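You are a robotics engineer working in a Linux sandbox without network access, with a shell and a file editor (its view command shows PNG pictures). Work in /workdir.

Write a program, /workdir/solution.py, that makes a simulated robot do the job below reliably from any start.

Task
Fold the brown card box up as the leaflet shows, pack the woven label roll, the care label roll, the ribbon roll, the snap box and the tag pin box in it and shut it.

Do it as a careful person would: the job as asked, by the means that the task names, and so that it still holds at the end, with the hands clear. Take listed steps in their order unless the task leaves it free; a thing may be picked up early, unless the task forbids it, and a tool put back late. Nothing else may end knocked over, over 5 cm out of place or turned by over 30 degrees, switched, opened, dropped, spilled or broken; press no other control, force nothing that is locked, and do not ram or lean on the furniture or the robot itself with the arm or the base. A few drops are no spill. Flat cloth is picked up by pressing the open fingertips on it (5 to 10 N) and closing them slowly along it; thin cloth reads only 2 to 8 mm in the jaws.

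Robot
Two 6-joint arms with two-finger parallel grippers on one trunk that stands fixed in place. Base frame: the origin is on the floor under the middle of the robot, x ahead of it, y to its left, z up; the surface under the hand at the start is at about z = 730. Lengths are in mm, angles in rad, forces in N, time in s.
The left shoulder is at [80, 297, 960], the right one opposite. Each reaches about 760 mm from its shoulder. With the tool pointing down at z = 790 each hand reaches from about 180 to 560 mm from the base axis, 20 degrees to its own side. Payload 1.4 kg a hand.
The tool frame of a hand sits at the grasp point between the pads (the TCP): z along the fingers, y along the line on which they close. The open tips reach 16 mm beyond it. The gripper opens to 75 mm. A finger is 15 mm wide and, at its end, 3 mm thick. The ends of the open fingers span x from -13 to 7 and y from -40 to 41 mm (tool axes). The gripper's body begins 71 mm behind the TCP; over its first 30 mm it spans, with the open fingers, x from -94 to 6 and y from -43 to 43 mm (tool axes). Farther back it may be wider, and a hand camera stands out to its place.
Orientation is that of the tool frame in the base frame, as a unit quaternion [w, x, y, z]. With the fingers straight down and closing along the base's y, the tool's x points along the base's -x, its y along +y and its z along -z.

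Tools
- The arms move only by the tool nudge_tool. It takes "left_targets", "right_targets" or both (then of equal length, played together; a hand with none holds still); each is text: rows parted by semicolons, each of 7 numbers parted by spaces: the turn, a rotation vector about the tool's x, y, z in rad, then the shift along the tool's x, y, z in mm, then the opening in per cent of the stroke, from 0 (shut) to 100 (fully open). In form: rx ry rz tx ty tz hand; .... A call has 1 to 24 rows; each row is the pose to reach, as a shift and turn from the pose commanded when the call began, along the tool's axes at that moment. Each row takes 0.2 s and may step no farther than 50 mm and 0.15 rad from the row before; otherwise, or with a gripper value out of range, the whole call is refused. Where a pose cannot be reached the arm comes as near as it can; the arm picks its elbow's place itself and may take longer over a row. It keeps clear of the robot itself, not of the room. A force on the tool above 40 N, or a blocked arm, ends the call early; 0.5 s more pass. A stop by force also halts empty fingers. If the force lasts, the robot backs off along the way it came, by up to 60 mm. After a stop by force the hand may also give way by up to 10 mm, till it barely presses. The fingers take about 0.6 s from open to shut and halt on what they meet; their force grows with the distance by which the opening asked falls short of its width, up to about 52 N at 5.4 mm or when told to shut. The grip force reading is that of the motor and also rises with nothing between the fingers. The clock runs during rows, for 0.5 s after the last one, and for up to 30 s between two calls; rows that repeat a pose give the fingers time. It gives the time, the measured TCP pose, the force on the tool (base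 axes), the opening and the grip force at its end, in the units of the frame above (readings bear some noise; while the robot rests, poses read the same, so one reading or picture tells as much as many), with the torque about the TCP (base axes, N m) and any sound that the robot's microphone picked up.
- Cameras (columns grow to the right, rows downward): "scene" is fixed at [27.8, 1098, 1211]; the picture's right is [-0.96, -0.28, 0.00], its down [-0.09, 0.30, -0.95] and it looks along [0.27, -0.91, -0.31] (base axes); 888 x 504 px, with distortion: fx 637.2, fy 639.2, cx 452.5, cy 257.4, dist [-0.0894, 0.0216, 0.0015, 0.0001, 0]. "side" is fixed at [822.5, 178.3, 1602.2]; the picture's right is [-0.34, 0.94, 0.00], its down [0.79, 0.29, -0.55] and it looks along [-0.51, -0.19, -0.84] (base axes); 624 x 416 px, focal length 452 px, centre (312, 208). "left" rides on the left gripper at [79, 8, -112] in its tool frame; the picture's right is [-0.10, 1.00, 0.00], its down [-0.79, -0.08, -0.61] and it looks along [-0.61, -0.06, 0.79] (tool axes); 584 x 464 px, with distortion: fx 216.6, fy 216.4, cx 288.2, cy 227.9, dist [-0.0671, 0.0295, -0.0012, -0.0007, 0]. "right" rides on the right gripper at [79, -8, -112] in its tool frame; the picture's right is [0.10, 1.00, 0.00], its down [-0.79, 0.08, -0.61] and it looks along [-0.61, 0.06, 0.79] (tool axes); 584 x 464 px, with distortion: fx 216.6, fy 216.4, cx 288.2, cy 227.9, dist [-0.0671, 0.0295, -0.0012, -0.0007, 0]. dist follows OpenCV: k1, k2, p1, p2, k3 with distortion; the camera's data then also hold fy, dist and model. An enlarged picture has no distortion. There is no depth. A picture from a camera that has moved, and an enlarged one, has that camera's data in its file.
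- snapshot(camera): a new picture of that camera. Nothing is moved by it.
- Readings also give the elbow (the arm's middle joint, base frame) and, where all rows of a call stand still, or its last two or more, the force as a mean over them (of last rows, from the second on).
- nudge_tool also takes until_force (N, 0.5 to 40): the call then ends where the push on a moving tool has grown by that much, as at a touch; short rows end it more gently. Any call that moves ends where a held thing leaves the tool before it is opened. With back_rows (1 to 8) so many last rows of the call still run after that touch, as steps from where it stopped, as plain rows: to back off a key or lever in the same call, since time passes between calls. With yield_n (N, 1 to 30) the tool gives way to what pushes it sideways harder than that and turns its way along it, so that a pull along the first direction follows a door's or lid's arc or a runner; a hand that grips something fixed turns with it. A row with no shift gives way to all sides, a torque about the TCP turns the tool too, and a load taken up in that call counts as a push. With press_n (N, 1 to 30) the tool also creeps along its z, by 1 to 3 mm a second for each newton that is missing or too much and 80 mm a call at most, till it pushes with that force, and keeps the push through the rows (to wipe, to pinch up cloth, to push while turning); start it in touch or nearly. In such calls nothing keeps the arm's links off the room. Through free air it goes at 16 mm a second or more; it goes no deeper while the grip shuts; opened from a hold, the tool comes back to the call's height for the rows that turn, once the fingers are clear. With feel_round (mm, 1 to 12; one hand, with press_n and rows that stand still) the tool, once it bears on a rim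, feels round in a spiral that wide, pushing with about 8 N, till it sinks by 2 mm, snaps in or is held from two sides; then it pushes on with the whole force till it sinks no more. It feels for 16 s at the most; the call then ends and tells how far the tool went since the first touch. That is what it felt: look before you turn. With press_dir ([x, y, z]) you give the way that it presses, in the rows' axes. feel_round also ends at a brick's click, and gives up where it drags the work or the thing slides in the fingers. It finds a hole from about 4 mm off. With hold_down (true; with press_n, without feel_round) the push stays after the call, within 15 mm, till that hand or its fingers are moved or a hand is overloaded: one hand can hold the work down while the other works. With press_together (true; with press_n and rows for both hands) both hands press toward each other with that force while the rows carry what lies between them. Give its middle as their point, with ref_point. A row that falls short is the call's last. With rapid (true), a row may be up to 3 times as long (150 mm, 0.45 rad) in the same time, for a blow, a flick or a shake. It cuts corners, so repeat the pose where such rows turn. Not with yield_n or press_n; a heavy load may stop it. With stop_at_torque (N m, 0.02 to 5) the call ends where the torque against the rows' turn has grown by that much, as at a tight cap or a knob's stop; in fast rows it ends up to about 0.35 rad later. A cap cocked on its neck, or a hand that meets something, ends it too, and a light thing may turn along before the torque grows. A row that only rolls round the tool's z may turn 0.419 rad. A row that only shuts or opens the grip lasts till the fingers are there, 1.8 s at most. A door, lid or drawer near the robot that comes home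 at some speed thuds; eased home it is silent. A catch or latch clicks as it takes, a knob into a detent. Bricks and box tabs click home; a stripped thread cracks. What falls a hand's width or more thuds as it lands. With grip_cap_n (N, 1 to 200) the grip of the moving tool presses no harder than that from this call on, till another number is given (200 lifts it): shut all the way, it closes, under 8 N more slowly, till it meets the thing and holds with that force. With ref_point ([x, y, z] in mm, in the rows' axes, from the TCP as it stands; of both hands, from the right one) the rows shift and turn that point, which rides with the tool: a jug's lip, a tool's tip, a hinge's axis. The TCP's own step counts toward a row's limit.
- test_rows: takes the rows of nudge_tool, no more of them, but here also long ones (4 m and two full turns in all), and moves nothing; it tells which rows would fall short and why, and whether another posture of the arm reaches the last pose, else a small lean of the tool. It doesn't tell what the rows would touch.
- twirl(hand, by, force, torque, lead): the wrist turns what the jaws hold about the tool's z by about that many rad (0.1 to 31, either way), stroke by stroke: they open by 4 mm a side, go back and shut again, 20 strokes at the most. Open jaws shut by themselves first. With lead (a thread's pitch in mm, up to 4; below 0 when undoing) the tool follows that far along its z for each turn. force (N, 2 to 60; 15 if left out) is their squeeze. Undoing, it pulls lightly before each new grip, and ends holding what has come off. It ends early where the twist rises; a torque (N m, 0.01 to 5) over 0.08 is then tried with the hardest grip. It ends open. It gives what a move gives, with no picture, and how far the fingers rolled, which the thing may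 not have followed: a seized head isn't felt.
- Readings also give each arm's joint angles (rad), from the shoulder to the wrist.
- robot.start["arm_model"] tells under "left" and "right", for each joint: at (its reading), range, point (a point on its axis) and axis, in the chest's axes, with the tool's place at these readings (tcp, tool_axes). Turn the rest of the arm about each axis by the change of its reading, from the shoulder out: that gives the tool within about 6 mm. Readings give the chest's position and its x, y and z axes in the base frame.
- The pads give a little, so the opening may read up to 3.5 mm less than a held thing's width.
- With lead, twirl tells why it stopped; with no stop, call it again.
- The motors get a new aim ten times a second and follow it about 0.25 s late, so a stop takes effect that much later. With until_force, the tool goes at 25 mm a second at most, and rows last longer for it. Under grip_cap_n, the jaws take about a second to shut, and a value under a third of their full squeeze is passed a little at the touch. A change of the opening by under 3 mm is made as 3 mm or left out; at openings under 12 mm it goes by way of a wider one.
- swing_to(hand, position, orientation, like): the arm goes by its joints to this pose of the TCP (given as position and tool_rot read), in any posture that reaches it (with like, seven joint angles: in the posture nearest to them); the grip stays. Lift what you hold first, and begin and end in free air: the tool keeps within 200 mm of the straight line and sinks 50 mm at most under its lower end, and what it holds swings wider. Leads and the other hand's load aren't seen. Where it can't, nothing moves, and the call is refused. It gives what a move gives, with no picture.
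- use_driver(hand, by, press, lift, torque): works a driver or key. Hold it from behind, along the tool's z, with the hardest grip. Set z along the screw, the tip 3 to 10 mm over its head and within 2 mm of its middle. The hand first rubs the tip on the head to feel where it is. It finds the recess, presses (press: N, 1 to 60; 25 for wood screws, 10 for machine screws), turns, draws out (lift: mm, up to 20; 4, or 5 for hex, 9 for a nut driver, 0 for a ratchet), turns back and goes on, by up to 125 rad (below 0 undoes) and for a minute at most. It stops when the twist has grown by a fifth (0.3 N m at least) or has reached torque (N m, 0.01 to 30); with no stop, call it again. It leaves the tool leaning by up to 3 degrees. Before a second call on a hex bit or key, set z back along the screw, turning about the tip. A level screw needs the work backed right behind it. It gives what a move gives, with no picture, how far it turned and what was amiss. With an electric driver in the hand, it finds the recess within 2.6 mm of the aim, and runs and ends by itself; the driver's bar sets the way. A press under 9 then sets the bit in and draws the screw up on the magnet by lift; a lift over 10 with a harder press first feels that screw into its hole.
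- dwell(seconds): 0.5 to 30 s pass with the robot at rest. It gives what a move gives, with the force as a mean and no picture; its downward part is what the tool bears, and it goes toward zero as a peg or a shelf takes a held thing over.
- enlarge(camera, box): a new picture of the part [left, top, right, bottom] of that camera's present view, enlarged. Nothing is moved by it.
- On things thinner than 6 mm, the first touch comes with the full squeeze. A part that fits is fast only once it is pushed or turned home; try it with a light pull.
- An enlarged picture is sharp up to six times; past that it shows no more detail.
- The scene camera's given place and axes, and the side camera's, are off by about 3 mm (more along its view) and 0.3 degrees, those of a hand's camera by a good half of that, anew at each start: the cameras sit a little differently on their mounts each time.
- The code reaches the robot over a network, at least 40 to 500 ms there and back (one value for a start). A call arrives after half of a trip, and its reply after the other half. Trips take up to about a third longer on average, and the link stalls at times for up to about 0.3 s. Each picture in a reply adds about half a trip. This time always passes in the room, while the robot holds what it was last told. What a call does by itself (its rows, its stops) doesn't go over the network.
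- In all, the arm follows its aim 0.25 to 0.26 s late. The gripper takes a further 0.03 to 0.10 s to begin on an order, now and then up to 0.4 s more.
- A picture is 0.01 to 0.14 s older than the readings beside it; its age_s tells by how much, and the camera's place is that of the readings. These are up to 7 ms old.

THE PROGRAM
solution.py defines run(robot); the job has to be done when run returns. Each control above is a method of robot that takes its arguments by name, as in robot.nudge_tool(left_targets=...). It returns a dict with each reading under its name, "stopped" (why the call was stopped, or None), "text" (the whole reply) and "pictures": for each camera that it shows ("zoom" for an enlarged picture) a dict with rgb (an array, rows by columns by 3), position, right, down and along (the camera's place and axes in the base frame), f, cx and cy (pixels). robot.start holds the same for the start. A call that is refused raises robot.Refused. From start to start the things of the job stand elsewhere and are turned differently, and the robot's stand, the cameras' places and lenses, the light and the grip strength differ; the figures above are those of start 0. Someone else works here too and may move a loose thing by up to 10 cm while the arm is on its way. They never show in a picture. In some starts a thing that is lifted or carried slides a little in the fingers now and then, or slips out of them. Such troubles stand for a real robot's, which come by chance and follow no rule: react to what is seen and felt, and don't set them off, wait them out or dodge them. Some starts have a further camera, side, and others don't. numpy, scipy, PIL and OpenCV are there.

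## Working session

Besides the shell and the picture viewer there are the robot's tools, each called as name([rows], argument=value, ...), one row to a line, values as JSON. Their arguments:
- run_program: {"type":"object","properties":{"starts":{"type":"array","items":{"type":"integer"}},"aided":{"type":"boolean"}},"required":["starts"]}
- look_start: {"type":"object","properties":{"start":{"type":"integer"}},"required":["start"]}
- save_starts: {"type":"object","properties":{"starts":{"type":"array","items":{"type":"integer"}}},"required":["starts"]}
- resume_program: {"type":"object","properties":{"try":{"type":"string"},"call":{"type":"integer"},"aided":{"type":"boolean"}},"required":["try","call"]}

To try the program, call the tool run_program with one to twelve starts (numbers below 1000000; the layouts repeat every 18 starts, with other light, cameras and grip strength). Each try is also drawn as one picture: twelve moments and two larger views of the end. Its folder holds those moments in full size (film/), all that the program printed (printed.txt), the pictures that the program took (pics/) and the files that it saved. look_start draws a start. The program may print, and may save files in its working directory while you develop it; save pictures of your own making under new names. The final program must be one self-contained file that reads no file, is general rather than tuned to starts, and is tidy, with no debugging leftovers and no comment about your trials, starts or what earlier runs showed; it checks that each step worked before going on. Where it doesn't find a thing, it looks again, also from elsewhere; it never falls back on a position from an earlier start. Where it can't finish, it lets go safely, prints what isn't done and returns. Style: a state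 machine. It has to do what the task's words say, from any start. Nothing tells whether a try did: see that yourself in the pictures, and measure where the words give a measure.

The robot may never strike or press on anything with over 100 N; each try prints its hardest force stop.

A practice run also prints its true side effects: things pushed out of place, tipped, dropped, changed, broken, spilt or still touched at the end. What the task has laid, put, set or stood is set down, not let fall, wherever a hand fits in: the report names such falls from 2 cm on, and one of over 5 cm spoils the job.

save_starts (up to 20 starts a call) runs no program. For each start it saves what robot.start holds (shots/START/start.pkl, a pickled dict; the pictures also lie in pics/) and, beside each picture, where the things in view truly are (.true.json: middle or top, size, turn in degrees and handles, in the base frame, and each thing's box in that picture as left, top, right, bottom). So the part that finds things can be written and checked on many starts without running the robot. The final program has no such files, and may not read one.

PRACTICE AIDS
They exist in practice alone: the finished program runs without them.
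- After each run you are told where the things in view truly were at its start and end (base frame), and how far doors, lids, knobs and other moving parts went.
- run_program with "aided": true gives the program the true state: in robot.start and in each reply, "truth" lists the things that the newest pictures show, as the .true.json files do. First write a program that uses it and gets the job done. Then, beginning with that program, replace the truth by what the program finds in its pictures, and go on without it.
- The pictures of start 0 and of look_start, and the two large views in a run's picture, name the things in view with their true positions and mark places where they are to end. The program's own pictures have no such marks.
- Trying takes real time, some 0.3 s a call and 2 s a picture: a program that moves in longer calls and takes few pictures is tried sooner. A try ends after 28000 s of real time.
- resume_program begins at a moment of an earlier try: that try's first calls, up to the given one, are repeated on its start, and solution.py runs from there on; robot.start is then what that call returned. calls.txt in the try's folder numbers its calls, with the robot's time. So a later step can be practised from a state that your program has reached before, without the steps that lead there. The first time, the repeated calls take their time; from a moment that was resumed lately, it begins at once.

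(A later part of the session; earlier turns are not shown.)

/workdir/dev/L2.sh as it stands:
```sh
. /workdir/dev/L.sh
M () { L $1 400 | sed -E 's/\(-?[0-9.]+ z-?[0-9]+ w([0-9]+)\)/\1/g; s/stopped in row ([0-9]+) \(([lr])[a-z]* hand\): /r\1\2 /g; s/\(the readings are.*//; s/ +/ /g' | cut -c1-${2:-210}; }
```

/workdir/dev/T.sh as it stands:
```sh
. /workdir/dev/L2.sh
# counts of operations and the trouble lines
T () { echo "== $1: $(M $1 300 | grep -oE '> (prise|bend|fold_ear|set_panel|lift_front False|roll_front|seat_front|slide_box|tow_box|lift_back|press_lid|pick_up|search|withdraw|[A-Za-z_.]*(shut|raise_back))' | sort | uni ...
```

run_program(starts=[100,101,102,103,104,105,106,107,108,109,110,111], aided=true)

```text
start 100: the program ran to its end; ended at 1318 s after 766 calls; force stops 0; side effects: none; picture: runs/140_start100/film.png
truly, at the start (base frame, mm): brown card box middle [418.0, -44.0, 731.0], turned 176.0 degrees; woven label roll middle [628.0, -319.0, 739.0], turned -4.0 degrees; brown card box inside top [418.0, -46.0, 733.0], turned 176.0 degrees; care label roll middle [598.0, -217.0, 740.0], turned 139.0 degrees; ribbon roll middle [644.0, 24.0, 738.0], turned -57.0 degrees; snap box middle [565.0, 168.0, 740.0], turned 119.0 degrees; tag pin box middle [660.0, 167.0, 740.0], turned 49.0 degrees; spare label bundle middle [385.0, 472.0, 742.0], turned -84.0 degrees; thread reel middle [465.0, 470.0, 757.0], turned 90.0 degrees; small square tray middle [420.0, 360.0, 741.0], turned -90.0 degrees; brown card box lid flap middle [399.0, -296.0, 731.0], turned to 0.0 degrees (shut 90.0, open 0.0); folded yellow t-shirt middle [625.0, 400.0, 761.0], turned -89.0 degrees; brown card box right lid wing middle [296.0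, -212.0, 731.0], turned to 0.0 degrees (shut 90.0, open 0.0); folded yellow t-shirt middle [635.0, 404.0, 740.0], turned -91.0 degrees; brown card box lid middle [405.0, -217.0, 731.0], turned to -0.0 degrees (shut 90.0, open 0.0); brown card box right back ear middle [293.0, -124.0, 731.0], turned to 0.0 degrees (shut 90.0, open 0.0)
truly, at the end (base frame, mm): brown card box middle [378.0, 26.0, 731.0], turned -174.0 degrees; woven label roll middle [379.0, -3.0, 742.0], turned 30.0 degrees; brown card box inside top [378.0, 25.0, 733.0], turned -174.0 degrees; care label roll middle [325.0, -5.0, 743.0], turned 114.0 degrees; ribbon roll middle [441.0, 8.0, 741.0], turned -36.0 degrees; snap box middle [335.0, 52.0, 743.0], turned -173.0 degrees; tag pin box middle [411.0, 58.0, 743.0], turned 5.0 degrees; small square tray middle [420.0, 360.0, 741.0], turned -90.0 degrees; spare label bundle middle [385.0, 472.0, 742.0], turned -84.0 degrees; thread reel middle [465.0, 470.0, 757.0], turned 90.0 degrees; brown card box wall top middle [372.0, 90.0, 777.0], turned to 88.6 degrees (shut 90.0, open 0.0); brown card box front wall middle [371.0, 93.0, 754.0], turned to 89.3 degrees (shut 90.0, open 0.0); brown card box inner wall middle [372.0, 86.0, 755.0], turned to 90.4 degrees (shut 90.0, open 0.0); brown card box lid flap middle [373.0, 81.0, 753.0], turned to 84.4 degrees (shut 90.0, open 0.0); brown card box left front ear middle [439.0, 96.0, 754.0], turned to 89.6 degrees (shut 90.0, open 0.0); brown card box right back ear middle [313.0, -44.0, 754.0], turned to 89.8 degrees (shut 90.0, open 0.0)
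truly, parts that move: brown card box lid flap turns from 90 (shut) to 0 (open) degrees: 0 at the start, 0 to 121.5 on the way, 84.4 at the end; brown card box right lid wing turns from 90 (shut) to 0 (open) degrees: 0 at the start, 0 to 172 on the way, 89.6 at the end; brown card box lid turns from 90 (shut) to 0 (open) degrees: -0 at the start, -0.5 to 95.2 on the way, 95.2 at the end; brown card box right back ear turns from 90 (shut) to 0 (open) degrees: 0 at the start, -26.5 to 169.7 on the way, 89.8 at the end; brown card box inner wall turns from 90 (shut) to 0 (open) degrees: 0 at the start, -0.4 to 107.4 on the way, 90.4 at the end; brown card box wall top turns from 90 (shut) to 0 (open) degrees: -0 at the start, -0.1 to 98.6 on the way, 88.6 at the end; brown card box front wall turns from 90 (shut) to 0 (open) degrees: -0 at the start, -0.2 to 91.9 on the way, 89.3 at the end; brown card box back wall turns from 90 (shut) to 0 (open) degrees: -0 at the start, -1.1 to 90.6 on the way, 87.4 at the end

start 101: the program ran to its end; ended at 1319 s after 678 calls; force stops 0; side effects: none; picture: runs/140_start101/film.png
truly, at the start (base frame, mm): brown card box middle [371.0, 11.0, 731.0], turned -30.0 degrees; woven label roll middle [589.0, -211.0, 739.0], turned 108.0 degrees; brown card box inside top [372.0, 13.0, 733.0], turned -30.0 degrees; care label roll middle [623.0, -112.0, 740.0], turned -11.0 degrees; ribbon roll middle [588.0, 33.0, 738.0], turned -110.0 degrees; snap box middle [656.0, 255.0, 740.0], turned 94.0 degrees; tag pin box middle [681.0, 131.0, 740.0], turned -29.0 degrees; brown card box inner wall middle [301.0, -110.0, 731.0], turned to 0.0 degrees (shut 90.0, open 0.0); brown card box right front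 ear middle [429.0, -128.0, 731.0], turned to -0.0 degrees (shut 90.0, open 0.0); brown card box wall top middle [314.0, -88.0, 731.0], turned to -0.0 degrees (shut 90.0, open 0.0); brown card box front wall middle [327.0, -66.0, 731.0], turned to -0.0 degrees (shut 90.0, open 0.0); brown card box left back ear middle [312.0, 148.0, 731.0], turned to 0.0 degrees (shut 90.0, open 0.0); brown card box left side middle [268.0, 71.0, 731.0], turned to 0.0 degrees (shut 90.0, open 0.0); brown card box right side middle [475.0, -48.0, 731.0], turned to 0.0 degrees (shut 90.0, open 0.0); brown card box left lid wing middle [365.0, 218.0, 731.0], turned to 0.0 degrees (shut 90.0, open 0.0); brown card box back wall middle [416.0, 89.0, 731.0], turned to -0.0 degrees (shut 90.0, open 0.0)
truly, at the end (base frame, mm): brown card box middle [381.0, -32.0, 731.0], turned -6.0 degrees; woven label roll middle [380.0, -5.0, 742.0], turned 49.0 degrees; brown card box inside top [381.0, -31.0, 733.0], turned -6.0 degrees; care label roll middle [438.0, -15.0, 743.0], turned -1.0 degrees; ribbon roll middle [324.0, -1.0, 741.0], turned -99.0 degrees; snap box middle [336.0, -48.0, 743.0], turned -5.0 degrees; tag pin box middle [415.0, -62.0, 743.0], turned -3.0 degrees; small square tray middle [320.0, 410.0, 741.0], turned -90.0 degrees; thread reel middle [365.0, 520.0, 757.0], turned 90.0 degrees; spare label bundle middle [285.0, 522.0, 742.0], turned -84.0 degrees; brown card box wall top middle [375.0, -96.0, 777.0], turned to 88.7 degrees (shut 90.0, open 0.0); brown card box left front ear middle [307.0, -88.0, 754.0], turned to 89.6 degrees (shut 90.0, open 0.0); brown card box front wall middle [374.0, -99.0, 754.0], turned to 89.3 degrees (shut 90.0, open 0.0); brown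 card box inner wall middle [375.0, -92.0, 755.0], turned to 90.4 degrees (shut 90.0, open 0.0); folded yellow t-shirt middle [525.0, 450.0, 761.0], turned -89.0 degrees; brown card box lid flap middle [376.0, -87.0, 752.0], turned to 84.1 degrees (shut 90.0, open 0.0)
truly, parts that move: brown card box inner wall turns from 90 (shut) to 0 (open) degrees: 0 at the start, -1 to 101.4 on the way, 90.4 at the end; brown card box right front ear turns from 90 (shut) to 0 (open) degrees: -0 at the start, -30.8 to 155.6 on the way, 89.6 at the end; brown card box wall top turns from 90 (shut) to 0 (open) degrees: -0 at the start, -0.2 to 98.7 on the way, 88.7 at the end; brown card box front wall turns from 90 (shut) to 0 (open) degrees: -0 at the start, -0.2 to 90.7 on the way, 89.3 at the end; brown card box left back ear turns from 90 (shut) to 0 (open) degrees: 0 at the start, -78.1 to 164.3 on the way, 89.5 at the end; brown card box left side turns from 90 (shut) to 0 (open) degrees: 0 at the start, 0 to 160.8 on the way, 89.8 at the end; brown card box right side turns from 90 (shut) to 0 (open) degrees: 0 at the start, 0 to 150.2 on the way, 89.9 at the end; brown card box left lid wing turns from 90 (shut) to 0 (open) degrees: 0 at the start, 0 to 172 on the way, 89.6 at the end

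start 102: the program ran to its end; ended at 1633 s after 840 calls; force stops 1, the hardest at 40 N; side effects: none; picture: runs/140_start102/film.png
truly, at the start (base frame, mm): brown card box middle [439.0, -25.0, 731.0], turned -158.0 degrees; woven label roll middle [709.0, -210.0, 739.0], turned -125.0 degrees; brown card box inside top [440.0, -27.0, 733.0], turned -158.0 degrees; care label roll middle [714.0, -290.0, 740.0], turned -98.0 degrees; ribbon roll middle [704.0, -82.0, 738.0], turned 87.0 degrees; snap box middle [688.0, 78.0, 740.0], turned -137.0 degrees; tag pin box middle [585.0, 214.0, 740.0], turned 155.0 degrees; brown card box inner wall middle [387.0, 105.0, 731.0], turned to 0.0 degrees (shut 90.0, open 0.0); brown card box wall top middle [396.0, 82.0, 731.0], turned to -0.0 degrees (shut 90.0, open 0.0); brown card box right back ear middle [361.0, -152.0, 731.0], turned to 0.0 degrees (shut 90.0, open 0.0); brown card box right front ear middle [294.0, 16.0, 731.0], turned to -0.0 degrees (shut 90.0, open 0.0); brown card box front wall middle [406.0, 58.0, 731.0], turned to -0.0 degrees (shut 90.0, open 0.0); brown card box right side middle [328.0, -70.0, 731.0], turned to 0.0 degrees (shut 90.0, open 0.0); brown card box right lid wing middle [403.0, -229.0, 731.0], turned to 0.0 degrees (shut 90.0, open 0.0); brown card box left front ear middle [515.0, 104.0, 731.0], turned to -0.0 degrees (shut 90.0, open 0.0); brown card box back wall middle [472.0, -108.0, 731.0], turned to -0.0 degrees (shut 90.0, open 0.0)
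truly, at the end (base frame, mm): brown card box middle [388.0, 30.0, 731.0], turned -180.0 degrees; woven label roll middle [385.0, 3.0, 742.0], turned -123.0 degrees; brown card box inside top [388.0, 28.0, 733.0], turned -180.0 degrees; care label roll middle [442.0, 5.0, 743.0], turned -126.0 degrees; ribbon roll middle [343.0, 17.0, 741.0], turned 101.0 degrees; snap box middle [425.0, 56.0, 743.0], turned 180.0 degrees; tag pin box middle [349.0, 57.0, 743.0], turned 180.0 degrees; small square tray middle [420.0, 360.0, 741.0], turned -90.0 degrees; spare label bundle middle [385.0, 472.0, 742.0], turned -84.0 degrees; thread reel middle [465.0, 470.0, 757.0], turned 90.0 degrees; brown card box wall top middle [388.0, 93.0, 777.0], turned to 89.6 degrees (shut 90.0, open 0.0); brown card box right front ear middle [320.0, 93.0, 754.0], turned to 89.6 degrees (shut 90.0, open 0.0); brown card box front wall middle [388.0, 97.0, 754.0], turned to 89.3 degrees (shut 90.0, open 0.0); brown card box inner wall middle [388.0, 90.0, 754.0], turned to 89.5 degrees (shut 90.0, open 0.0); brown card box lid flap middle [388.0, 85.0, 755.0], turned to 85.2 degrees (shut 90.0, open 0.0); brown card box left front ear middle [456.0, 94.0, 754.0], turned to 89.6 degrees (shut 90.0, open 0.0)
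truly, parts that move: brown card box inner wall turns from 90 (shut) to 0 (open) degrees: 0 at the start, -0.3 to 104.6 on the way, 89.5 at the end; brown card box wall top turns from 90 (shut) to 0 (open) degrees: -0 at the start, -0.4 to 98.8 on the way, 89.6 at the end; brown card box right back ear turns from 90 (shut) to 0 (open) degrees: 0 at the start, -26.7 to 172 on the way, 89.9 at the end; brown card box right front ear turns from 90 (shut) to 0 (open) degrees: -0 at the start, -26.5 to 161.1 on the way, 89.6 at the end; brown card box front wall turns from 90 (shut) to 0 (open) degrees: -0 at the start, -0.2 to 90.8 on the way, 89.3 at the end; brown card box right side turns from 90 (shut) to 0 (open) degrees: 0 at the start, 0 to 148.8 on the way, 89.8 at the end; brown card box right lid wing turns from 90 (shut) to 0 (open) degrees: 0 at the start, 0 to 172 on the way, 90 at the end; brown card box left front ear turns from 90 (shut) to 0 (open) degrees: -0 at the start, -31.2 to 154.5 on the way, 89.6 at the end

start 103: the program ran to its end; ended at 1397 s after 722 calls; force stops 1, the hardest at 40 N; side effects: none; picture: runs/140_start103/film.png
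truly, at the start (base frame, mm): brown card box middle [278.0, -134.0, 731.0], turned -155.0 degrees; woven label roll middle [571.0, -136.0, 739.0], turned 99.0 degrees; brown card box inside top [279.0, -135.0, 733.0], turned -155.0 degrees; care label roll middle [538.0, -352.0, 740.0], turned -56.0 degrees; ribbon roll middle [423.0, 27.0, 738.0], turned -85.0 degrees; snap box middle [470.0, -67.0, 740.0], turned -7.0 degrees; tag pin box middle [499.0, 50.0, 740.0], turned 158.0 degrees; thread reel middle [315.0, 470.0, 757.0], turned 90.0 degrees; folded yellow t-shirt middle [475.0, 400.0, 761.0], turned -89.0 degrees; folded yellow t-shirt middle [485.0, 404.0, 740.0], turned -91.0 degrees; spare label bundle middle [235.0, 472.0, 742.0], turned -84.0 degrees; small square tray middle [270.0, 360.0, 741.0], turned -90.0 degrees; brown card box back wall middle [316.0, -215.0, 731.0], turned to -0.0 degrees (shut 90.0, open 0.0); brown card box lid middle [352.0, -291.0, 731.0], turned to -0.0 degrees (shut 90.0, open 0.0); brown card box right back ear middle [208.0, -264.0, 731.0], turned to 0.0 degrees (shut 90.0, open 0.0); brown card box left back ear middle [423.0, -163.0, 731.0], turned to 0.0 degrees (shut 90.0, open 0.0)
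truly, at the end (base frame, mm): brown card box middle [393.0, 36.0, 731.0], turned -174.0 degrees; woven label roll middle [338.0, 5.0, 742.0], turned 74.0 degrees; brown card box inside top [393.0, 34.0, 733.0], turned -174.0 degrees; care label roll middle [396.0, 12.0, 743.0], turned -7.0 degrees; ribbon roll middle [451.0, 16.0, 741.0], turned -111.0 degrees; snap box middle [349.0, 58.0, 743.0], turned 6.0 degrees; tag pin box middle [424.0, 68.0, 743.0], turned -173.0 degrees; small square tray middle [270.0, 360.0, 741.0], turned -90.0 degrees; thread reel middle [315.0, 470.0, 757.0], turned 90.0 degrees; spare label bundle middle [235.0, 472.0, 742.0], turned -84.0 degrees; folded yellow t-shirt middle [475.0, 400.0, 761.0], turned -89.0 degrees; folded yellow t-shirt middle [485.0, 404.0, 740.0], turned -91.0 degrees; brown card box wall top middle [387.0, 99.0, 777.0], turned to 88.3 degrees (shut 90.0, open 0.0); brown card box right front ear middle [319.0, 92.0, 754.0], turned to 89.6 degrees (shut 90.0, open 0.0); brown card box front wall middle [387.0, 102.0, 754.0], turned to 89.4 degrees (shut 90.0, open 0.0); brown card box inner wall middle [387.0, 95.0, 755.0], turned to 90.9 degrees (shut 90.0, open 0.0)
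truly, parts that move: brown card box back wall turns from 90 (shut) to 0 (open) degrees: -0 at the start, -1 to 90.7 on the way, 87.4 at the end; brown card box lid turns from 90 (shut) to 0 (open) degrees: -0 at the start, -0.5 to 95.5 on the way, 95.5 at the end; brown card box right back ear turns from 90 (shut) to 0 (open) degrees: 0 at the start, -78.5 to 172 on the way, 89.5 at the end; brown card box left back ear turns from 90 (shut) to 0 (open) degrees: 0 at the start, -11.5 to 153.6 on the way, 89.4 at the end; brown card box left front ear turns from 90 (shut) to 0 (open) degrees: -0 at the start, -25.8 to 158.5 on the way, 89.6 at the end; brown card box left side turns from 90 (shut) to 0 (open) degrees: 0 at the start, 0 to 148.5 on the way, 89.8 at the end; brown card box left lid wing turns from 90 (shut) to 0 (open) degrees: 0 at the start, 0 to 172 on the way, 97.1 at the end; brown card box lid flap turns from 90 (shut) to 0 (open) degrees: 0 at the start, 0 to 119.6 on the way, 83.9 at the end

start 104: the program ran to its end; ended at 1349 s after 762 calls; force stops 0; side effects: none; picture: runs/140_start104/film.png
truly, at the start (base frame, mm): brown card box middle [438.0, 232.0, 731.0], turned 145.0 degrees; woven label roll middle [521.0, -42.0, 739.0], turned 133.0 degrees; brown card box inside top [437.0, 230.0, 733.0], turned 145.0 degrees; care label roll middle [673.0, -36.0, 740.0], turned 174.0 degrees; ribbon roll middle [642.0, 33.0, 738.0], turned -100.0 degrees; snap box middle [622.0, 107.0, 740.0], turned -33.0 degrees; tag pin box middle [628.0, 394.0, 740.0], turned -8.0 degrees; brown card box lid flap middle [292.0, 25.0, 731.0], turned to 0.0 degrees (shut 90.0, open 0.0); brown card box lid middle [338.0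, 90.0, 731.0], turned to -0.0 degrees (shut 90.0, open 0.0); brown card box left lid wing middle [425.0, 25.0, 731.0], turned to 0.0 degrees (shut 90.0, open 0.0); brown card box right lid wing middle [247.0, 151.0, 731.0], turned to 0.0 degrees (shut 90.0, open 0.0); brown card box back wall middle [386.0, 159.0, 731.0], turned to -0.0 degrees (shut 90.0, open 0.0); spare label bundle middle [335.0, 622.0, 742.0], turned -84.0 degrees; small square tray middle [370.0, 510.0, 741.0], turned -90.0 degrees; brown card box left back ear middle [484.0, 91.0, 731.0], turned to 0.0 degrees (shut 90.0, open 0.0); brown card box right back ear middle [290.0, 228.0, 731.0], turned to 0.0 degrees (shut 90.0, open 0.0)
truly, at the end (base frame, mm): brown card box middle [376.0, 26.0, 731.0], turned -176.0 degrees; woven label roll middle [374.0, -3.0, 742.0], turned 135.0 degrees; brown card box inside top [376.0, 25.0, 733.0], turned -176.0 degrees; care label roll middle [325.0, -4.0, 743.0], turned 103.0 degrees; ribbon roll middle [431.0, 3.0, 741.0], turned -126.0 degrees; snap box middle [335.0, 50.0, 743.0], turned 4.0 degrees; tag pin box middle [406.0, 56.0, 743.0], turned -174.0 degrees; small square tray middle [370.0, 510.0, 741.0], turned -90.0 degrees; brown card box wall top middle [371.0, 90.0, 777.0], turned to 88.1 degrees (shut 90.0, open 0.0); brown card box right front ear middle [304.0, 85.0, 754.0], turned to 89.6 degrees (shut 90.0, open 0.0); brown card box front wall middle [371.0, 93.0, 754.0], turned to 89.3 degrees (shut 90.0, open 0.0); brown card box inner wall middle [372.0, 86.0, 755.0], turned to 91.0 degrees (shut 90.0, open 0.0); brown card box lid flap middle [372.0, 81.0, 752.0], turned to 83.9 degrees (shut 90.0, open 0.0); brown card box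 left front ear middle [439.0, 95.0, 754.0], turned to 89.6 degrees (shut 90.0, open 0.0); brown card box right back ear middle [310.0, -42.0, 754.0], turned to 89.4 degrees (shut 90.0, open 0.0); brown card box back wall middle [381.0, -41.0, 754.0], turned to 87.4 degrees (shut 90.0, open 0.0)
truly, parts that move: brown card box lid flap turns from 90 (shut) to 0 (open) degrees: 0 at the start, 0 to 112.5 on the way, 83.9 at the end; brown card box lid turns from 90 (shut) to 0 (open) degrees: -0 at the start, -0.6 to 95.7 on the way, 95.7 at the end; brown card box left lid wing turns from 90 (shut) to 0 (open) degrees: 0 at the start, 0 to 172 on the way, 95.7 at the end; brown card box right lid wing turns from 90 (shut) to 0 (open) degrees: 0 at the start, 0 to 172 on the way, 89.8 at the end; brown card box back wall turns from 90 (shut) to 0 (open) degrees: -0 at the start, -0.8 to 90.6 on the way, 87.4 at the end; brown card box left back ear turns from 90 (shut) to 0 (open) degrees: 0 at the start, -78.7 to 162.7 on the way, 89.4 at the end; brown card box right back ear turns from 90 (shut) to 0 (open) degrees: 0 at the start, -25.6 to 163 on the way, 89.4 at the end; brown card box front wall turns from 90 (shut) to 0 (open) degrees: -0 at the start, -0.2 to 92.5 on the way, 89.3 at the end

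start 105: the program ran to its end; ended at 1498 s after 736 calls; force stops 0; side effects: none; picture: runs/140_start105/film.png
truly, at the start (base frame, mm): brown card box middle [483.0, 127.0, 731.0], turned 164.0 degrees; woven label roll middle [568.0, -239.0, 739.0], turned 81.0 degrees; brown card box inside top [482.0, 126.0, 733.0], turned 164.0 degrees; care label roll middle [622.0, -61.0, 740.0], turned 75.0 degrees; ribbon roll middle [673.0, 123.0, 738.0], turned 0.0 degrees; snap box middle [687.0, 231.0, 740.0], turned 176.0 degrees; tag pin box middle [679.0, 311.0, 740.0], turned 26.0 degrees; brown card box right front ear middle [394.0, 249.0, 731.0], turned to -0.0 degrees (shut 90.0, open 0.0); brown card box right side middle [368.0, 161.0, 731.0], turned to 0.0 degrees (shut 90.0, open 0.0); brown card box right lid wing middle [329.0, -11.0, 731.0], turned to 0.0 degrees (shut 90.0, open 0.0); brown card box lid flap middle [412.0, -115.0, 731.0], turned to 0.0 degrees (shut 90.0, open 0.0); brown card box lid middle [434.0, -39.0, 731.0], turned to -0.0 degrees (shut 90.0, open 0.0); brown card box right back ear middle [344.0, 75.0, 731.0], turned to 0.0 degrees (shut 90.0, open 0.0); brown card box front wall middle [508.0, 213.0, 731.0], turned to -0.0 degrees (shut 90.0, open 0.0); brown card box wall top middle [515.0, 238.0, 731.0], turned to -0.0 degrees (shut 90.0, open 0.0); brown card box inner wall middle [522.0, 262.0, 731.0], turned to 0.0 degrees (shut 90.0, open 0.0)
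truly, at the end (base frame, mm): brown card box middle [380.0, 29.0, 731.0], turned -176.0 degrees; woven label roll middle [324.0, -1.0, 742.0], turned 130.0 degrees; brown card box inside top [380.0, 28.0, 733.0], turned -176.0 degrees; care label roll middle [380.0, 1.0, 743.0], turned 79.0 degrees; ribbon roll middle [437.0, 9.0, 741.0], turned 18.0 degrees; snap box middle [336.0, 56.0, 743.0], turned -175.0 degrees; tag pin box middle [414.0, 61.0, 743.0], turned 5.0 degrees; small square tray middle [420.0, 460.0, 741.0], turned -90.0 degrees; brown card box wall top middle [375.0, 93.0, 777.0], turned to 87.9 degrees (shut 90.0, open 0.0); brown card box right front ear middle [307.0, 87.0, 754.0], turned to 89.6 degrees (shut 90.0, open 0.0); brown card box front wall middle [375.0, 96.0, 754.0], turned to 89.3 degrees (shut 90.0, open 0.0); brown card box inner wall middle [376.0, 89.0, 755.0], turned to 91.2 degrees (shut 90.0, open 0.0); brown card box lid flap middle [376.0, 85.0, 755.0], turned to 85.3 degrees (shut 90.0, open 0.0); spare label bundle middle [385.0, 572.0, 742.0], turned -84.0 degrees; brown card box left front ear middle [443.0, 98.0, 754.0], turned to 89.6 degrees (shut 90.0, open 0.0); thread reel middle [465.0, 570.0, 757.0], turned 90.0 degrees
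truly, parts that move: brown card box right front ear turns from 90 (shut) to 0 (open) degrees: -0 at the start, -26.7 to 171.2 on the way, 89.6 at the end; brown card box right side turns from 90 (shut) to 0 (open) degrees: 0 at the start, 0 to 148.9 on the way, 89.8 at the end; brown card box right lid wing turns from 90 (shut) to 0 (open) degrees: 0 at the start, 0 to 172 on the way, 89.6 at the end; brown card box lid flap turns from 90 (shut) to 0 (open) degrees: 0 at the start, 0 to 132.1 on the way, 85.3 at the end; brown card box lid turns from 90 (shut) to 0 (open) degrees: -0 at the start, -1.7 to 94.3 on the way, 94.3 at the end; brown card box right back ear turns from 90 (shut) to 0 (open) degrees: 0 at the start, -26.9 to 172 on the way, 89.9 at the end; brown card box front wall turns from 90 (shut) to 0 (open) degrees: -0 at the start, -0.2 to 91.7 on the way, 89.3 at the end; brown card box wall top turns from 90 (shut) to 0 (open) degrees: -0 at the start, -0.2 to 98.5 on the way, 87.9 at the end

start 106: the program ran to its end; ended at 1177 s after 690 calls; force stops 0; side effects: none; picture: runs/140_start106/film.png
truly, at the start (base frame, mm): brown card box middle [380.0, -93.0, 731.0], turned -159.0 degrees; woven label roll middle [539.0, -385.0, 739.0], turned 155.0 degrees; brown card box inside top [381.0, -94.0, 733.0], turned -159.0 degrees; care label roll middle [660.0, -175.0, 740.0], turned -3.0 degrees; ribbon roll middle [645.0, -274.0, 738.0], turned 28.0 degrees; snap box middle [578.0, -12.0, 740.0], turned 2.0 degrees; tag pin box middle [659.0, 33.0, 740.0], turned -177.0 degrees; thread reel middle [415.0, 420.0, 757.0], turned 90.0 degrees; spare label bundle middle [335.0, 422.0, 742.0], turned -84.0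 degrees; brown card box right back ear middle [301.0, -218.0, 731.0], turned to 0.0 degrees (shut 90.0, open 0.0); brown card box right lid wing middle [343.0, -296.0, 731.0], turned to 0.0 degrees (shut 90.0, open 0.0); small square tray middle [370.0, 310.0, 741.0], turned -90.0 degrees; brown card box right side middle [269.0, -136.0, 731.0], turned to 0.0 degrees (shut 90.0, open 0.0); brown card box back wall middle [412.0, -176.0, 731.0], turned to -0.0 degrees (shut 90.0, open 0.0); brown card box lid middle [443.0, -254.0, 731.0], turned to -0.0 degrees (shut 90.0, open 0.0); folded yellow t-shirt middle [575.0, 350.0, 761.0], turned -89.0 degrees
truly, at the end (base frame, mm): brown card box middle [382.0, 27.0, 731.0], turned -179.0 degrees; woven label roll middle [378.0, -4.0, 742.0], turned -173.0 degrees; brown card box inside top [382.0, 26.0, 733.0], turned -179.0 degrees; care label roll middle [438.0, -2.0, 743.0], turned -45.0 degrees; ribbon roll middle [324.0, -1.0, 741.0], turned -61.0 degrees; snap box middle [341.0, 55.0, 743.0], turned 1.0 degrees; tag pin box middle [418.0, 53.0, 743.0], turned -179.0 degrees; small square tray middle [370.0, 310.0, 741.0], turned -90.0 degrees; spare label bundle middle [335.0, 422.0, 742.0], turned -84.0 degrees; thread reel middle [415.0, 420.0, 757.0], turned 90.0 degrees; brown card box wall top middle [380.0, 91.0, 777.0], turned to 87.9 degrees (shut 90.0, open 0.0); brown card box front wall middle [380.0, 94.0, 754.0], turned to 89.3 degrees (shut 90.0, open 0.0); brown card box inner wall middle [380.0, 87.0, 755.0], turned to 91.2 degrees (shut 90.0, open 0.0); brown card box lid flap middle [380.0, 82.0, 752.0], turned to 83.9 degrees (shut 90.0, open 0.0); folded yellow t-shirt middle [575.0,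 350.0, 761.0], turned -89.0 degrees; brown card box left front ear middle [448.0, 92.0, 754.0], turned to 89.6 degrees (shut 90.0, open 0.0)
truly, parts that move: brown card box right back ear turns from 90 (shut) to 0 (open) degrees: 0 at the start, -28.2 to 163.8 on the way, 89.4 at the end; brown card box right lid wing turns from 90 (shut) to 0 (open) degrees: 0 at the start, 0 to 172 on the way, 90 at the end; brown card box right side turns from 90 (shut) to 0 (open) degrees: 0 at the start, 0 to 149.7 on the way, 90.1 at the end; brown card box back wall turns from 90 (shut) to 0 (open) degrees: -0 at the start, -0.9 to 90.6 on the way, 87.4 at the end; brown card box lid turns from 90 (shut) to 0 (open) degrees: -0 at the start, -5.6 to 95.6 on the way, 95.6 at the end; brown card box left front ear turns from 90 (shut) to 0 (open) degrees: -0 at the start, -28.7 to 156.7 on the way, 89.6 at the end; brown card box front wall turns from 90 (shut) to 0 (open) degrees: -0 at the start, -0.1 to 92 on the way, 89.3 at the end; brown card box wall top turns from 90 (shut) to 0 (open) degrees: -0 at the start, -0.2 to 98.6 on the way, 87.9 at the end

start 107: the program ran to its end; ended at 1312 s after 683 calls; force stops 0; side effects: none; picture: runs/140_start107/film.png
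truly, at the start (base frame, mm): brown card box middle [355.0, 144.0, 731.0], turned 142.0 degrees; woven label roll middle [613.0, -75.0, 739.0], turned -128.0 degrees; brown card box inside top [354.0, 143.0, 733.0], turned 142.0 degrees; care label roll middle [530.0, -44.0, 740.0], turned -51.0 degrees; ribbon roll middle [609.0, 67.0, 738.0], turned 117.0 degrees; snap box middle [645.0, 278.0, 740.0], turned -101.0 degrees; tag pin box middle [503.0, 312.0, 740.0], turned -7.0 degrees; brown card box right front ear middle [318.0, 290.0, 731.0], turned to -0.0 degrees (shut 90.0, open 0.0); brown card box right side middle [261.0, 218.0, 731.0], turned to 0.0 degrees (shut 90.0, open 0.0); brown card box front wall middle [410.0, 215.0, 731.0], turned to -0.0 degrees (shut 90.0, open 0.0); brown card box wall top middle [426.0, 235.0, 731.0], turned to -0.0 degrees (shut 90.0, open 0.0); brown card box inner wall middle [441.0, 255.0, 731.0], turned to -0.0 degrees (shut 90.0, open 0.0); brown card box right back ear middle [207.0, 148.0, 731.0], turned to 0.0 degrees (shut 90.0, open 0.0); brown card box back wall middle [300.0, 74.0, 731.0], turned to -0.0 degrees (shut 90.0, open 0.0); brown card box left front ear middle [505.0, 144.0, 731.0], turned to -0.0 degrees (shut 90.0, open 0.0); brown card box left side middle [449.0, 71.0, 731.0], turned to 0.0 degrees (shut 90.0, open 0.0)
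truly, at the end (base frame, mm): brown card box middle [386.0, 30.0, 731.0], turned -177.0 degrees; woven label roll middle [386.0, 3.0, 742.0], turned -138.0 degrees; brown card box inside top [386.0, 29.0, 733.0], turned -177.0 degrees; care label roll middle [328.0, 1.0, 743.0], turned 41.0 degrees; ribbon roll middle [442.0, 9.0, 741.0], turned 120.0 degrees; snap box middle [345.0, 58.0, 743.0], turned -176.0 degrees; tag pin box middle [420.0, 57.0, 743.0], turned 3.0 degrees; small square tray middle [320.0, 460.0, 741.0], turned -90.0 degrees; brown card box wall top middle [382.0, 94.0, 777.0], turned to 89.2 degrees (shut 90.0, open 0.0); brown card box right front ear middle [315.0, 90.0, 754.0], turned to 89.6 degrees (shut 90.0, open 0.0); thread reel middle [365.0, 570.0, 757.0], turned 90.0 degrees; brown card box front wall middle [382.0, 97.0, 754.0], turned to 89.3 degrees (shut 90.0, open 0.0); spare label bundle middle [285.0, 572.0, 742.0], turned -84.0 degrees; brown card box inner wall middle [383.0, 90.0, 755.0], turned to 89.9 degrees (shut 90.0, open 0.0); brown card box lid flap middle [383.0, 85.0, 755.0], turned to 85.2 degrees (shut 90.0, open 0.0); brown card box left front ear middle [450.0, 97.0, 754.0], turned to 89.6 degrees (shut 90.0, open 0.0)
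truly, parts that move: brown card box right front ear turns from 90 (shut) to 0 (open) degrees: -0 at the start, -78.8 to 165.9 on the way, 89.6 at the end; brown card box right side turns from 90 (shut) to 0 (open) degrees: 0 at the start, 0 to 161.3 on the way, 90.3 at the end; brown card box front wall turns from 90 (shut) to 0 (open) degrees: -0 at the start, -0.1 to 91.3 on the way, 89.3 at the end; brown card box wall top turns from 90 (shut) to 0 (open) degrees: -0 at the start, -0.8 to 98.9 on the way, 89.2 at the end; brown card box inner wall turns from 90 (shut) to 0 (open) degrees: -0 at the start, -0.9 to 108.1 on the way, 89.9 at the end; brown card box right back ear turns from 90 (shut) to 0 (open) degrees: 0 at the start, -78.8 to 168.2 on the way, 89.5 at the end; brown card box back wall turns from 90 (shut) to 0 (open) degrees: -0 at the start, -1.4 to 90.6 on the way, 87.3 at the end; brown card box left front ear turns from 90 (shut) to 0 (open) degrees: -0 at the start, -22.7 to 160.7 on the way, 89.6 at the end

start 108: the program ran to its end; ended at 1572 s after 757 calls; force stops 0; side effects: none; picture: runs/140_start108/film.png
truly, at the start (base frame, mm): brown card box middle [298.0, 76.0, 731.0], turned 165.0 degrees; woven label roll middle [548.0, 105.0, 739.0], turned 156.0 degrees; brown card box inside top [297.0, 74.0, 733.0], turned 165.0 degrees; care label roll middle [503.0, 11.0, 740.0], turned -30.0 degrees; ribbon roll middle [464.0, 189.0, 738.0], turned -179.0 degrees; snap box middle [585.0, -54.0, 740.0], turned 93.0 degrees; tag pin box middle [476.0, 308.0, 740.0], turned 46.0 degrees; brown card box inner wall middle [333.0, 212.0, 731.0], turned to 0.0 degrees (shut 90.0, open 0.0); brown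 card box wall top middle [326.0, 187.0, 731.0], turned to -0.0 degrees (shut 90.0, open 0.0); brown card box front wall middle [320.0, 162.0, 731.0], turned to -0.0 degrees (shut 90.0, open 0.0); brown card box left front ear middle [436.0, 135.0, 731.0], turned to -0.0 degrees (shut 90.0, open 0.0); brown card box right front ear middle [205.0, 195.0, 731.0], turned to -0.0 degrees (shut 90.0, open 0.0); brown card box left side middle [413.0, 46.0, 731.0], turned to 0.0 degrees (shut 90.0, open 0.0); brown card box right side middle [182.0, 106.0, 731.0], turned to 0.0 degrees (shut 90.0, open 0.0); brown card box back wall middle [275.0, -11.0, 731.0], turned to -0.0 degrees (shut 90.0, open 0.0); brown card box lid flap middle [234.0, -169.0, 731.0], turned to 0.0 degrees (shut 90.0, open 0.0)
truly, at the end (base frame, mm): brown card box middle [375.0, 23.0, 731.0], turned -175.0 degrees; woven label roll middle [318.0, -8.0, 742.0], turned 130.0 degrees; brown card box inside top [375.0, 21.0, 733.0], turned -175.0 degrees; care label roll middle [374.0, -4.0, 743.0], turned -40.0 degrees; ribbon roll middle [434.0, 1.0, 741.0], turned 157.0 degrees; snap box middle [333.0, 43.0, 743.0], turned -176.0 degrees; tag pin box middle [409.0, 50.0, 743.0], turned 5.0 degrees; small square tray middle [270.0, 460.0, 741.0], turned -90.0 degrees; brown card box wall top middle [370.0, 86.0, 777.0], turned to 87.6 degrees (shut 90.0, open 0.0); thread reel middle [315.0, 570.0, 757.0], turned 90.0 degrees; folded yellow t-shirt middle [475.0, 500.0, 761.0], turned -89.0 degrees; brown card box right front ear middle [302.0, 81.0, 754.0], turned to 89.6 degrees (shut 90.0, open 0.0); brown card box front wall middle [370.0, 90.0, 754.0], turned to 89.3 degrees (shut 90.0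, open 0.0); spare label bundle middle [235.0, 572.0, 742.0], turned -84.0 degrees; brown card box inner wall middle [370.0, 82.0, 755.0], turned to 91.5 degrees (shut 90.0, open 0.0); brown card box lid flap middle [371.0, 78.0, 753.0], turned to 84.3 degrees (shut 90.0, open 0.0)
truly, parts that move: brown card box inner wall turns from 90 (shut) to 0 (open) degrees: 0 at the start, -0.9 to 110 on the way, 91.5 at the end; brown card box wall top turns from 90 (shut) to 0 (open) degrees: -0 at the start, -1.2 to 98.8 on the way, 87.6 at the end; brown card box front wall turns from 90 (shut) to 0 (open) degrees: -0 at the start, -0.2 to 91.1 on the way, 89.3 at the end; brown card box left front ear turns from 90 (shut) to 0 (open) degrees: -0 at the start, -23.2 to 161.5 on the way, 89.6 at the end; brown card box right front ear turns from 90 (shut) to 0 (open) degrees: -0 at the start, -78.8 to 168.9 on the way, 89.6 at the end; brown card box left side turns from 90 (shut) to 0 (open) degrees: 0 at the start, 0 to 147.5 on the way, 89.1 at the end; brown card box right side turns from 90 (shut) to 0 (open) degrees: 0 at the start, 0 to 161.3 on the way, 89.1 at the end; brown card box back wall turns from 90 (shut) to 0 (open) degrees: -0 at the start, -1.4 to 90.6 on the way, 87.4 at the end

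start 109: the program ran to its end; ended at 1417 s after 696 calls; force stops 1, the hardest at 40 N; side effects: none; picture: runs/140_start109/film.png
truly, at the start (base frame, mm): brown card box middle [360.0, 204.0, 731.0], turned 172.0 degrees; woven label roll middle [483.0, -118.0, 739.0], turned -84.0 degrees; brown card box inside top [359.0, 202.0, 733.0], turned 172.0 degrees; care label roll middle [565.0, -11.0, 740.0], turned 88.0 degrees; ribbon roll middle [514.0, 71.0, 738.0], turned -3.0 degrees; snap box middle [567.0, 251.0, 740.0], turned -143.0 degrees; tag pin box middle [640.0, 373.0, 740.0], turned 1.0 degrees; brown card box front wall middle [373.0, 292.0, 731.0], turned to -0.0 degrees (shut 90.0, open 0.0); brown card box right side middle [242.0, 221.0, 731.0], turned to 0.0 degrees (shut 90.0, open 0.0); brown card box right front ear middle [255.0, 312.0, 731.0], turned to -0.0 degrees (shut 90.0, open 0.0); brown card box wall top middle [377.0, 318.0, 731.0], turned to -0.0 degrees (shut 90.0, open 0.0); brown card box inner wall middle [380.0, 343.0, 731.0], turned to 0.0 degrees (shut 90.0, open 0.0); brown card box back wall middle [347.0, 115.0, 731.0], turned to -0.0 degrees (shut 90.0, open 0.0); brown card box right back ear middle [229.0, 133.0, 731.0], turned to 0.0 degrees (shut 90.0, open 0.0); brown card box lid flap middle [323.0, -46.0, 731.0], turned to 0.0 degrees (shut 90.0, open 0.0); brown card box left side middle [478.0, 186.0, 731.0], turned to 0.0 degrees (shut 90.0, open 0.0)
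truly, at the end (base frame, mm): brown card box middle [386.0, 25.0, 731.0], turned -176.0 degrees; brown card box inside top [386.0, 24.0, 733.0], turned -176.0 degrees; care label roll middle [386.0, -7.0, 743.0], turned 78.0 degrees; ribbon roll middle [442.0, 3.0, 741.0], turned -180.0 degrees; snap box middle [342.0, 48.0, 743.0], turned -176.0 degrees; tag pin box middle [419.0, 57.0, 743.0], turned 4.0 degrees; small square tray middle [320.0, 510.0, 741.0], turned -90.0 degrees; brown card box wall top middle [382.0, 89.0, 777.0], turned to 89.2 degrees (shut 90.0, open 0.0); brown card box right front ear middle [314.0, 84.0, 754.0], turned to 89.6 degrees (shut 90.0, open 0.0); brown card box front wall middle [382.0, 92.0, 754.0], turned to 89.3 degrees (shut 90.0, open 0.0); brown card box inner wall middle [382.0, 85.0, 755.0], turned to 89.9 degrees (shut 90.0, open 0.0); brown card box lid flap middle [383.0, 80.0, 752.0], turned to 83.9 degrees (shut 90.0, open 0.0); brown card box right back ear middle [320.0, -43.0, 754.0], turned to 89.4 degrees (shut 90.0, open 0.0); brown card box left front ear middle [450.0, 93.0, 754.0], turned to 89.6 degrees (shut 90.0, open 0.0); thread reel middle [365.0, 620.0, 757.0], turned 90.0 degrees; spare label bundle middle [285.0, 622.0, 742.0], turned -84.0 degrees
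truly, parts that move: brown card box front wall turns from 90 (shut) to 0 (open) degrees: -0 at the start, -0.1 to 91.1 on the way, 89.3 at the end; brown card box right side turns from 90 (shut) to 0 (open) degrees: 0 at the start, 0 to 148.8 on the way, 90.1 at the end; brown card box right front ear turns from 90 (shut) to 0 (open) degrees: -0 at the start, -26.6 to 163.8 on the way, 89.6 at the end; brown card box wall top turns from 90 (shut) to 0 (open) degrees: -0 at the start, -0.2 to 98.9 on the way, 89.2 at the end; brown card box inner wall turns from 90 (shut) to 0 (open) degrees: 0 at the start, 0 to 100.7 on the way, 89.9 at the end; brown card box back wall turns from 90 (shut) to 0 (open) degrees: -0 at the start, -1.5 to 90.6 on the way, 87.4 at the end; brown card box right back ear turns from 90 (shut) to 0 (open) degrees: 0 at the start, -26.8 to 168.1 on the way, 89.4 at the end; brown card box lid flap turns from 90 (shut) to 0 (open) degrees: 0 at the start, 0 to 120.4 on the way, 83.9 at the end

start 110: the program ran to its end; ended at 1559 s after 739 calls; force stops 1, the hardest at 40 N; side effects: none; picture: runs/140_start110/film.png
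truly, at the start (base frame, mm): brown card box middle [383.0, 56.0, 731.0], turned 179.0 degrees; woven label roll middle [649.0, -163.0, 739.0], turned -44.0 degrees; brown card box inside top [383.0, 54.0, 733.0], turned 179.0 degrees; care label roll middle [672.0, -25.0, 740.0], turned 43.0 degrees; ribbon roll middle [595.0, 93.0, 738.0], turned 7.0 degrees; snap box middle [587.0, 339.0, 740.0], turned -136.0 degrees; tag pin box middle [645.0, 163.0, 740.0], turned 81.0 degrees; brown card box lid middle [379.0, -117.0, 731.0], turned to -0.0 degrees (shut 90.0, open 0.0); brown card box lid flap middle [377.0, -197.0, 731.0], turned to 0.0 degrees (shut 90.0, open 0.0); brown card box inner wall middle [386.0, 197.0, 731.0], turned to 0.0 degrees (shut 90.0, open 0.0); brown card box wall top middle [386.0, 171.0, 731.0], turned to -0.0 degrees (shut 90.0, open 0.0); brown card box right front ear middle [266.0, 151.0, 731.0], turned to -0.0 degrees (shut 90.0, open 0.0); brown card box right lid wing middle [270.0, -117.0, 731.0], turned to 0.0 degrees (shut 90.0, open 0.0); brown card box front wall middle [385.0, 145.0, 731.0], turned to -0.0 degrees (shut 90.0, open 0.0); brown card box back wall middle [381.0, -33.0, 731.0], turned to -0.0 degrees (shut 90.0, open 0.0); brown card box left lid wing middle [487.0, -122.0, 731.0], turned to 0.0 degrees (shut 90.0, open 0.0)
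truly, at the end (base frame, mm): brown card box middle [383.0, 30.0, 731.0], turned -177.0 degrees; woven label roll middle [382.0, 3.0, 742.0], turned -25.0 degrees; brown card box inside top [383.0, 28.0, 733.0], turned -177.0 degrees; care label roll middle [439.0, 7.0, 743.0], turned -12.0 degrees; ribbon roll middle [326.0, 2.0, 741.0], turned -125.0 degrees; snap box middle [342.0, 58.0, 743.0], turned -177.0 degrees; tag pin box middle [414.0, 64.0, 743.0], turned 3.0 degrees; small square tray middle [370.0, 460.0, 741.0], turned -90.0 degrees; brown card box wall top middle [380.0, 94.0, 777.0], turned to 87.7 degrees (shut 90.0, open 0.0); brown card box right front ear middle [312.0, 90.0, 754.0], turned to 89.6 degrees (shut 90.0, open 0.0); brown card box front wall middle [380.0, 97.0, 754.0], turned to 89.3 degrees (shut 90.0, open 0.0); spare label bundle middle [335.0, 572.0, 742.0], turned -84.0 degrees; brown card box inner wall middle [380.0, 90.0, 755.0], turned to 91.3 degrees (shut 90.0, open 0.0); brown card box lid flap middle [380.0, 85.0, 752.0], turned to 84.1 degrees (shut 90.0, open 0.0); thread reel middle [415.0, 570.0, 757.0], turned 90.0 degrees; brown card box left front ear middle [448.0, 97.0, 754.0], turned to 89.6 degrees (shut 90.0, open 0.0)
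truly, parts that move: brown card box lid turns from 90 (shut) to 0 (open) degrees: -0 at the start, -1.7 to 95.5 on the way, 95.5 at the end; brown card box lid flap turns from 90 (shut) to 0 (open) degrees: 0 at the start, 0 to 124.8 on the way, 84.1 at the end; brown card box inner wall turns from 90 (shut) to 0 (open) degrees: 0 at the start, -1.2 to 111.7 on the way, 91.3 at the end; brown card box wall top turns from 90 (shut) to 0 (open) degrees: -0 at the start, -0.1 to 98.5 on the way, 87.7 at the end; brown card box right front ear turns from 90 (shut) to 0 (open) degrees: -0 at the start, -26.3 to 166.9 on the way, 89.6 at the end; brown card box right lid wing turns from 90 (shut) to 0 (open) degrees: 0 at the start, 0 to 172 on the way, 89.7 at the end; brown card box front wall turns from 90 (shut) to 0 (open) degrees: -0 at the start, -0.3 to 91.9 on the way, 89.3 at the end; brown card box back wall turns from 90 (shut) to 0 (open) degrees: -0 at the start, -1.7 to 90.7 on the way, 87.4 at the end

start 111: the program ran to its end; ended at 1231 s after 713 calls; force stops 0; side effects: none; picture: runs/140_start111/film.png
truly, at the start (base frame, mm): brown card box middle [426.0, -85.0, 731.0], turned 166.0 degrees; woven label roll middle [621.0, -258.0, 739.0], turned 13.0 degrees; brown card box inside top [426.0, -86.0, 733.0], turned 166.0 degrees; care label roll middle [639.0, -140.0, 740.0], turned 100.0 degrees; ribbon roll middle [678.0, 53.0, 738.0], turned -177.0 degrees; snap box middle [488.0, 138.0, 740.0], turned -102.0 degrees; tag pin box middle [638.0, -40.0, 740.0], turned -68.0 degrees; thread reel middle [415.0, 470.0, 757.0], turned 90.0 degrees; spare label bundle middle [335.0, 472.0, 742.0], turned -84.0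 degrees; small square tray middle [370.0, 360.0, 741.0], turned -90.0 degrees; brown card box right back ear middle [289.0, -142.0, 731.0], turned to 0.0 degrees (shut 90.0, open 0.0); brown card box right lid wing middle [278.0, -229.0, 731.0], turned to 0.0 degrees (shut 90.0, open 0.0); brown card box right side middle [311.0, -56.0, 731.0], turned to 0.0 degrees (shut 90.0, open 0.0); folded yellow t-shirt middle [575.0, 400.0, 761.0], turned -89.0 degrees; brown card box back wall middle [405.0, -171.0, 731.0], turned to -0.0 degrees (shut 90.0, open 0.0); brown card box lid middle [384.0, -253.0, 731.0], turned to -0.0 degrees (shut 90.0, open 0.0)
truly, at the end (base frame, mm): brown card box middle [381.0, 28.0, 731.0], turned -176.0 degrees; woven label roll middle [380.0, -1.0, 742.0], turned 46.0 degrees; brown card box inside top [381.0, 26.0, 733.0], turned -176.0 degrees; care label roll middle [438.0, 4.0, 743.0], turned 28.0 degrees; ribbon roll middle [324.0, 0.0, 741.0], turned 111.0 degrees; snap box middle [341.0, 54.0, 743.0], turned -177.0 degrees; tag pin box middle [416.0, 57.0, 743.0], turned -177.0 degrees; small square tray middle [370.0, 360.0, 741.0], turned -90.0 degrees; spare label bundle middle [335.0, 472.0, 742.0], turned -84.0 degrees; thread reel middle [415.0, 470.0, 757.0], turned 90.0 degrees; brown card box wall top middle [377.0, 91.0, 777.0], turned to 87.8 degrees (shut 90.0, open 0.0); brown card box front wall middle [377.0, 95.0, 754.0], turned to 89.3 degrees (shut 90.0, open 0.0); brown card box inner wall middle [377.0, 87.0, 755.0], turned to 91.3 degrees (shut 90.0, open 0.0); brown card box lid flap middle [378.0, 83.0, 752.0], turned to 84.0 degrees (shut 90.0, open 0.0); brown card box left front ear middle [445.0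, 95.0, 754.0], turned to 89.6 degrees (shut 90.0, open 0.0); folded yellow t-shirt middle [575.0, 400.0, 761.0], turned -89.0 degrees
truly, parts that move: brown card box right back ear turns from 90 (shut) to 0 (open) degrees: 0 at the start, -27.8 to 171.8 on the way, 89.6 at the end; brown card box right lid wing turns from 90 (shut) to 0 (open) degrees: 0 at the start, 0 to 172 on the way, 90.2 at the end; brown card box right side turns from 90 (shut) to 0 (open) degrees: 0 at the start, 0 to 149.4 on the way, 89.1 at the end; brown card box back wall turns from 90 (shut) to 0 (open) degrees: -0 at the start, -1.3 to 90.7 on the way, 87.4 at the end; brown card box lid turns from 90 (shut) to 0 (open) degrees: -0 at the start, -1.5 to 95.6 on the way, 95.6 at the end; brown card box wall top turns from 90 (shut) to 0 (open) degrees: -0 at the start, -0.1 to 98.7 on the way, 87.8 at the end; brown card box inner wall turns from 90 (shut) to 0 (open) degrees: 0 at the start, -1.2 to 111.6 on the way, 91.3 at the end; brown card box front wall turns from 90 (shut) to 0 (open) degrees: -0 at the start, -0.2 to 90.9 on the way, 89.3 at the end
```

```bash
cd /workdir; . dev/T.sh; for r in runs/140_*; do T $r 170; done
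```

```text
== runs/140_start100: bend7 fold_ear7 lift_back1 lift_front1 pick_up10 prise6 roll_front1 search1 seat_front1 set_panel2 slide_box4 tow_box3 withdraw2 DONE 766 1318.1
[140]> bend left side 170 L s11 (25,-0.15,1,0.2) R s25 gap29 LOOK@143 0.992 (0.58,0.992) 
sides: the left hand cannot reach 
> pick_up (snap box,left,47,4.71) 
pack: the fingers did not get round the snap box
== runs/140_start101: bend5 fold_ear5 lift_back1 lift_front1 pick_up8 prise5 roll_front1 search1 seat_front1 set_panel2 slide_box5 tow_box3 withdraw2 DONE 678 1318.5
[410]> bend right wing 170 L s11 (26,-0.3,-1,0.2) R s19 gap27 LOOK@414 0.983 (0.983) SHORT@424 10
cover: a pose was out of reach
> pick_up (woven label roll,right,24,0.262) ISS@508 wlr 
pack: the woven label roll has moved
== runs/140_start102: bend10 fold_ear5 lift_back1 lift_front2 pick_up8 prise8 roll_front1 search1 seat_front1 set_panel2 slide_box5 tow_box3 withdraw4 DONE 840 1632.7
[175]> bend left side 170 L s6 (25,-0.15,1,0.2) R s25 gap33 LOOK@178 1.01 (0.537,1.01) 
sides: the left hand cannot reach 
[199]> bend left side 170 L s6 (25,-0.15,1,0.2) R s25 gap33 STOP@200 r19l the force
sides: stopped: r19l the force on the tool passed its limit at 40 N 
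> pick_up (ribbon roll,right,42,0.524) 
pack: the ribbon roll has moved
> pick_up (snap box,left,47,4.71) 
pack: the fingers did not get round the snap box
== runs/140_start103: bend6 fold_ear4 lift_back1 lift_front1 pick_up10 prise5 roll_front1 search1 seat_front1 set_panel2 slide_box5 tow_box3 withdraw1 DONE 722 1397.2
[105]> slide_box L s16 ((-55,-140),left,0,0,9) R s25 ((0,200),right,0,0,9) gap63 LOOK@109 0.978 (0.978) [-9.9 -2.6 -0.9] STOP@111 r18l the force
sides: stopped: r18l the force on the tool passed its limit at 40 N 
== runs/140_start104: bend6 fold_ear7 lift_back1 lift_front1 pick_up10 prise5 roll_front1 search1 seat_front1 set_panel2 slide_box5 tow_box3 withdraw2 DONE 762 1349.2
[449]> bend left wing 170 R s12 (-26,0.15,1,0.2) L s25 gap34 SHORT@464 19
cover: a pose was out of reach
> pick_up (tag pin box,left,31,3.14)
pack: the tag pin box has moved
== runs/140_start105: bend6 fold_ear4 lift_back1 lift_front1 pick_up10 prise5 roll_front1 search1 seat_front1 set_panel2 slide_box5 tow_box3 DONE 736 1497.9
== runs/140_start106: bend5 fold_ear6 lift_back1 lift_front1 pick_up8 prise5 roll_front1 search1 seat_front1 set_panel2 slide_box4 tow_box3 DONE 690 1177.3
== runs/140_start107: bend6 fold_ear4 lift_back1 lift_front2 pick_up6 prise5 roll_front1 search1 seat_front1 set_panel2 slide_box6 tow_box3 DONE 683 1311.8
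== runs/140_start108: bend6 fold_ear6 lift_back1 lift_front2 pick_up9 prise5 roll_front2 search1 seat_front1 set_panel2 slide_box4 tow_box3 DONE 757 1571.6
== runs/140_start109: bend6 fold_ear4 lift_back1 lift_front1 pick_up9 prise6 roll_front1 search1 seat_front1 set_panel2 slide_box4 tow_box3 withdraw1 DONE 696 1416.4
[447]> bend flap 125 R s25 (55,-0.15,-1,0.2) L s25 gap27 STOP@454 r17l the force
cover: stopped: r17l the force on the tool passed its limit at 40 N 
== runs/140_start110: bend6 fold_ear7 lift_back1 lift_front2 pick_up7 prise5 roll_front1 search1 seat_front1 set_panel2 slide_box5 tow_box3 withdraw2 DONE 739 1558.7
[153]> fold_ear left front ear 158 L s25 (R,0,15.5) R s25 gap87 STOP@158 r3l the force 
ears: stopped: r3l the force on the tool passed its limit at 40 N 
> pick_up (tag pin box,left,31,4.71)
pack: the tag pin box has moved
== runs/140_start111: bend7 fold_ear6 lift_back1 lift_front1 pick_up8 prise5 roll_front1 search1 seat_front1 set_panel2 slide_box4 tow_box3 DONE 713 1231.4
```

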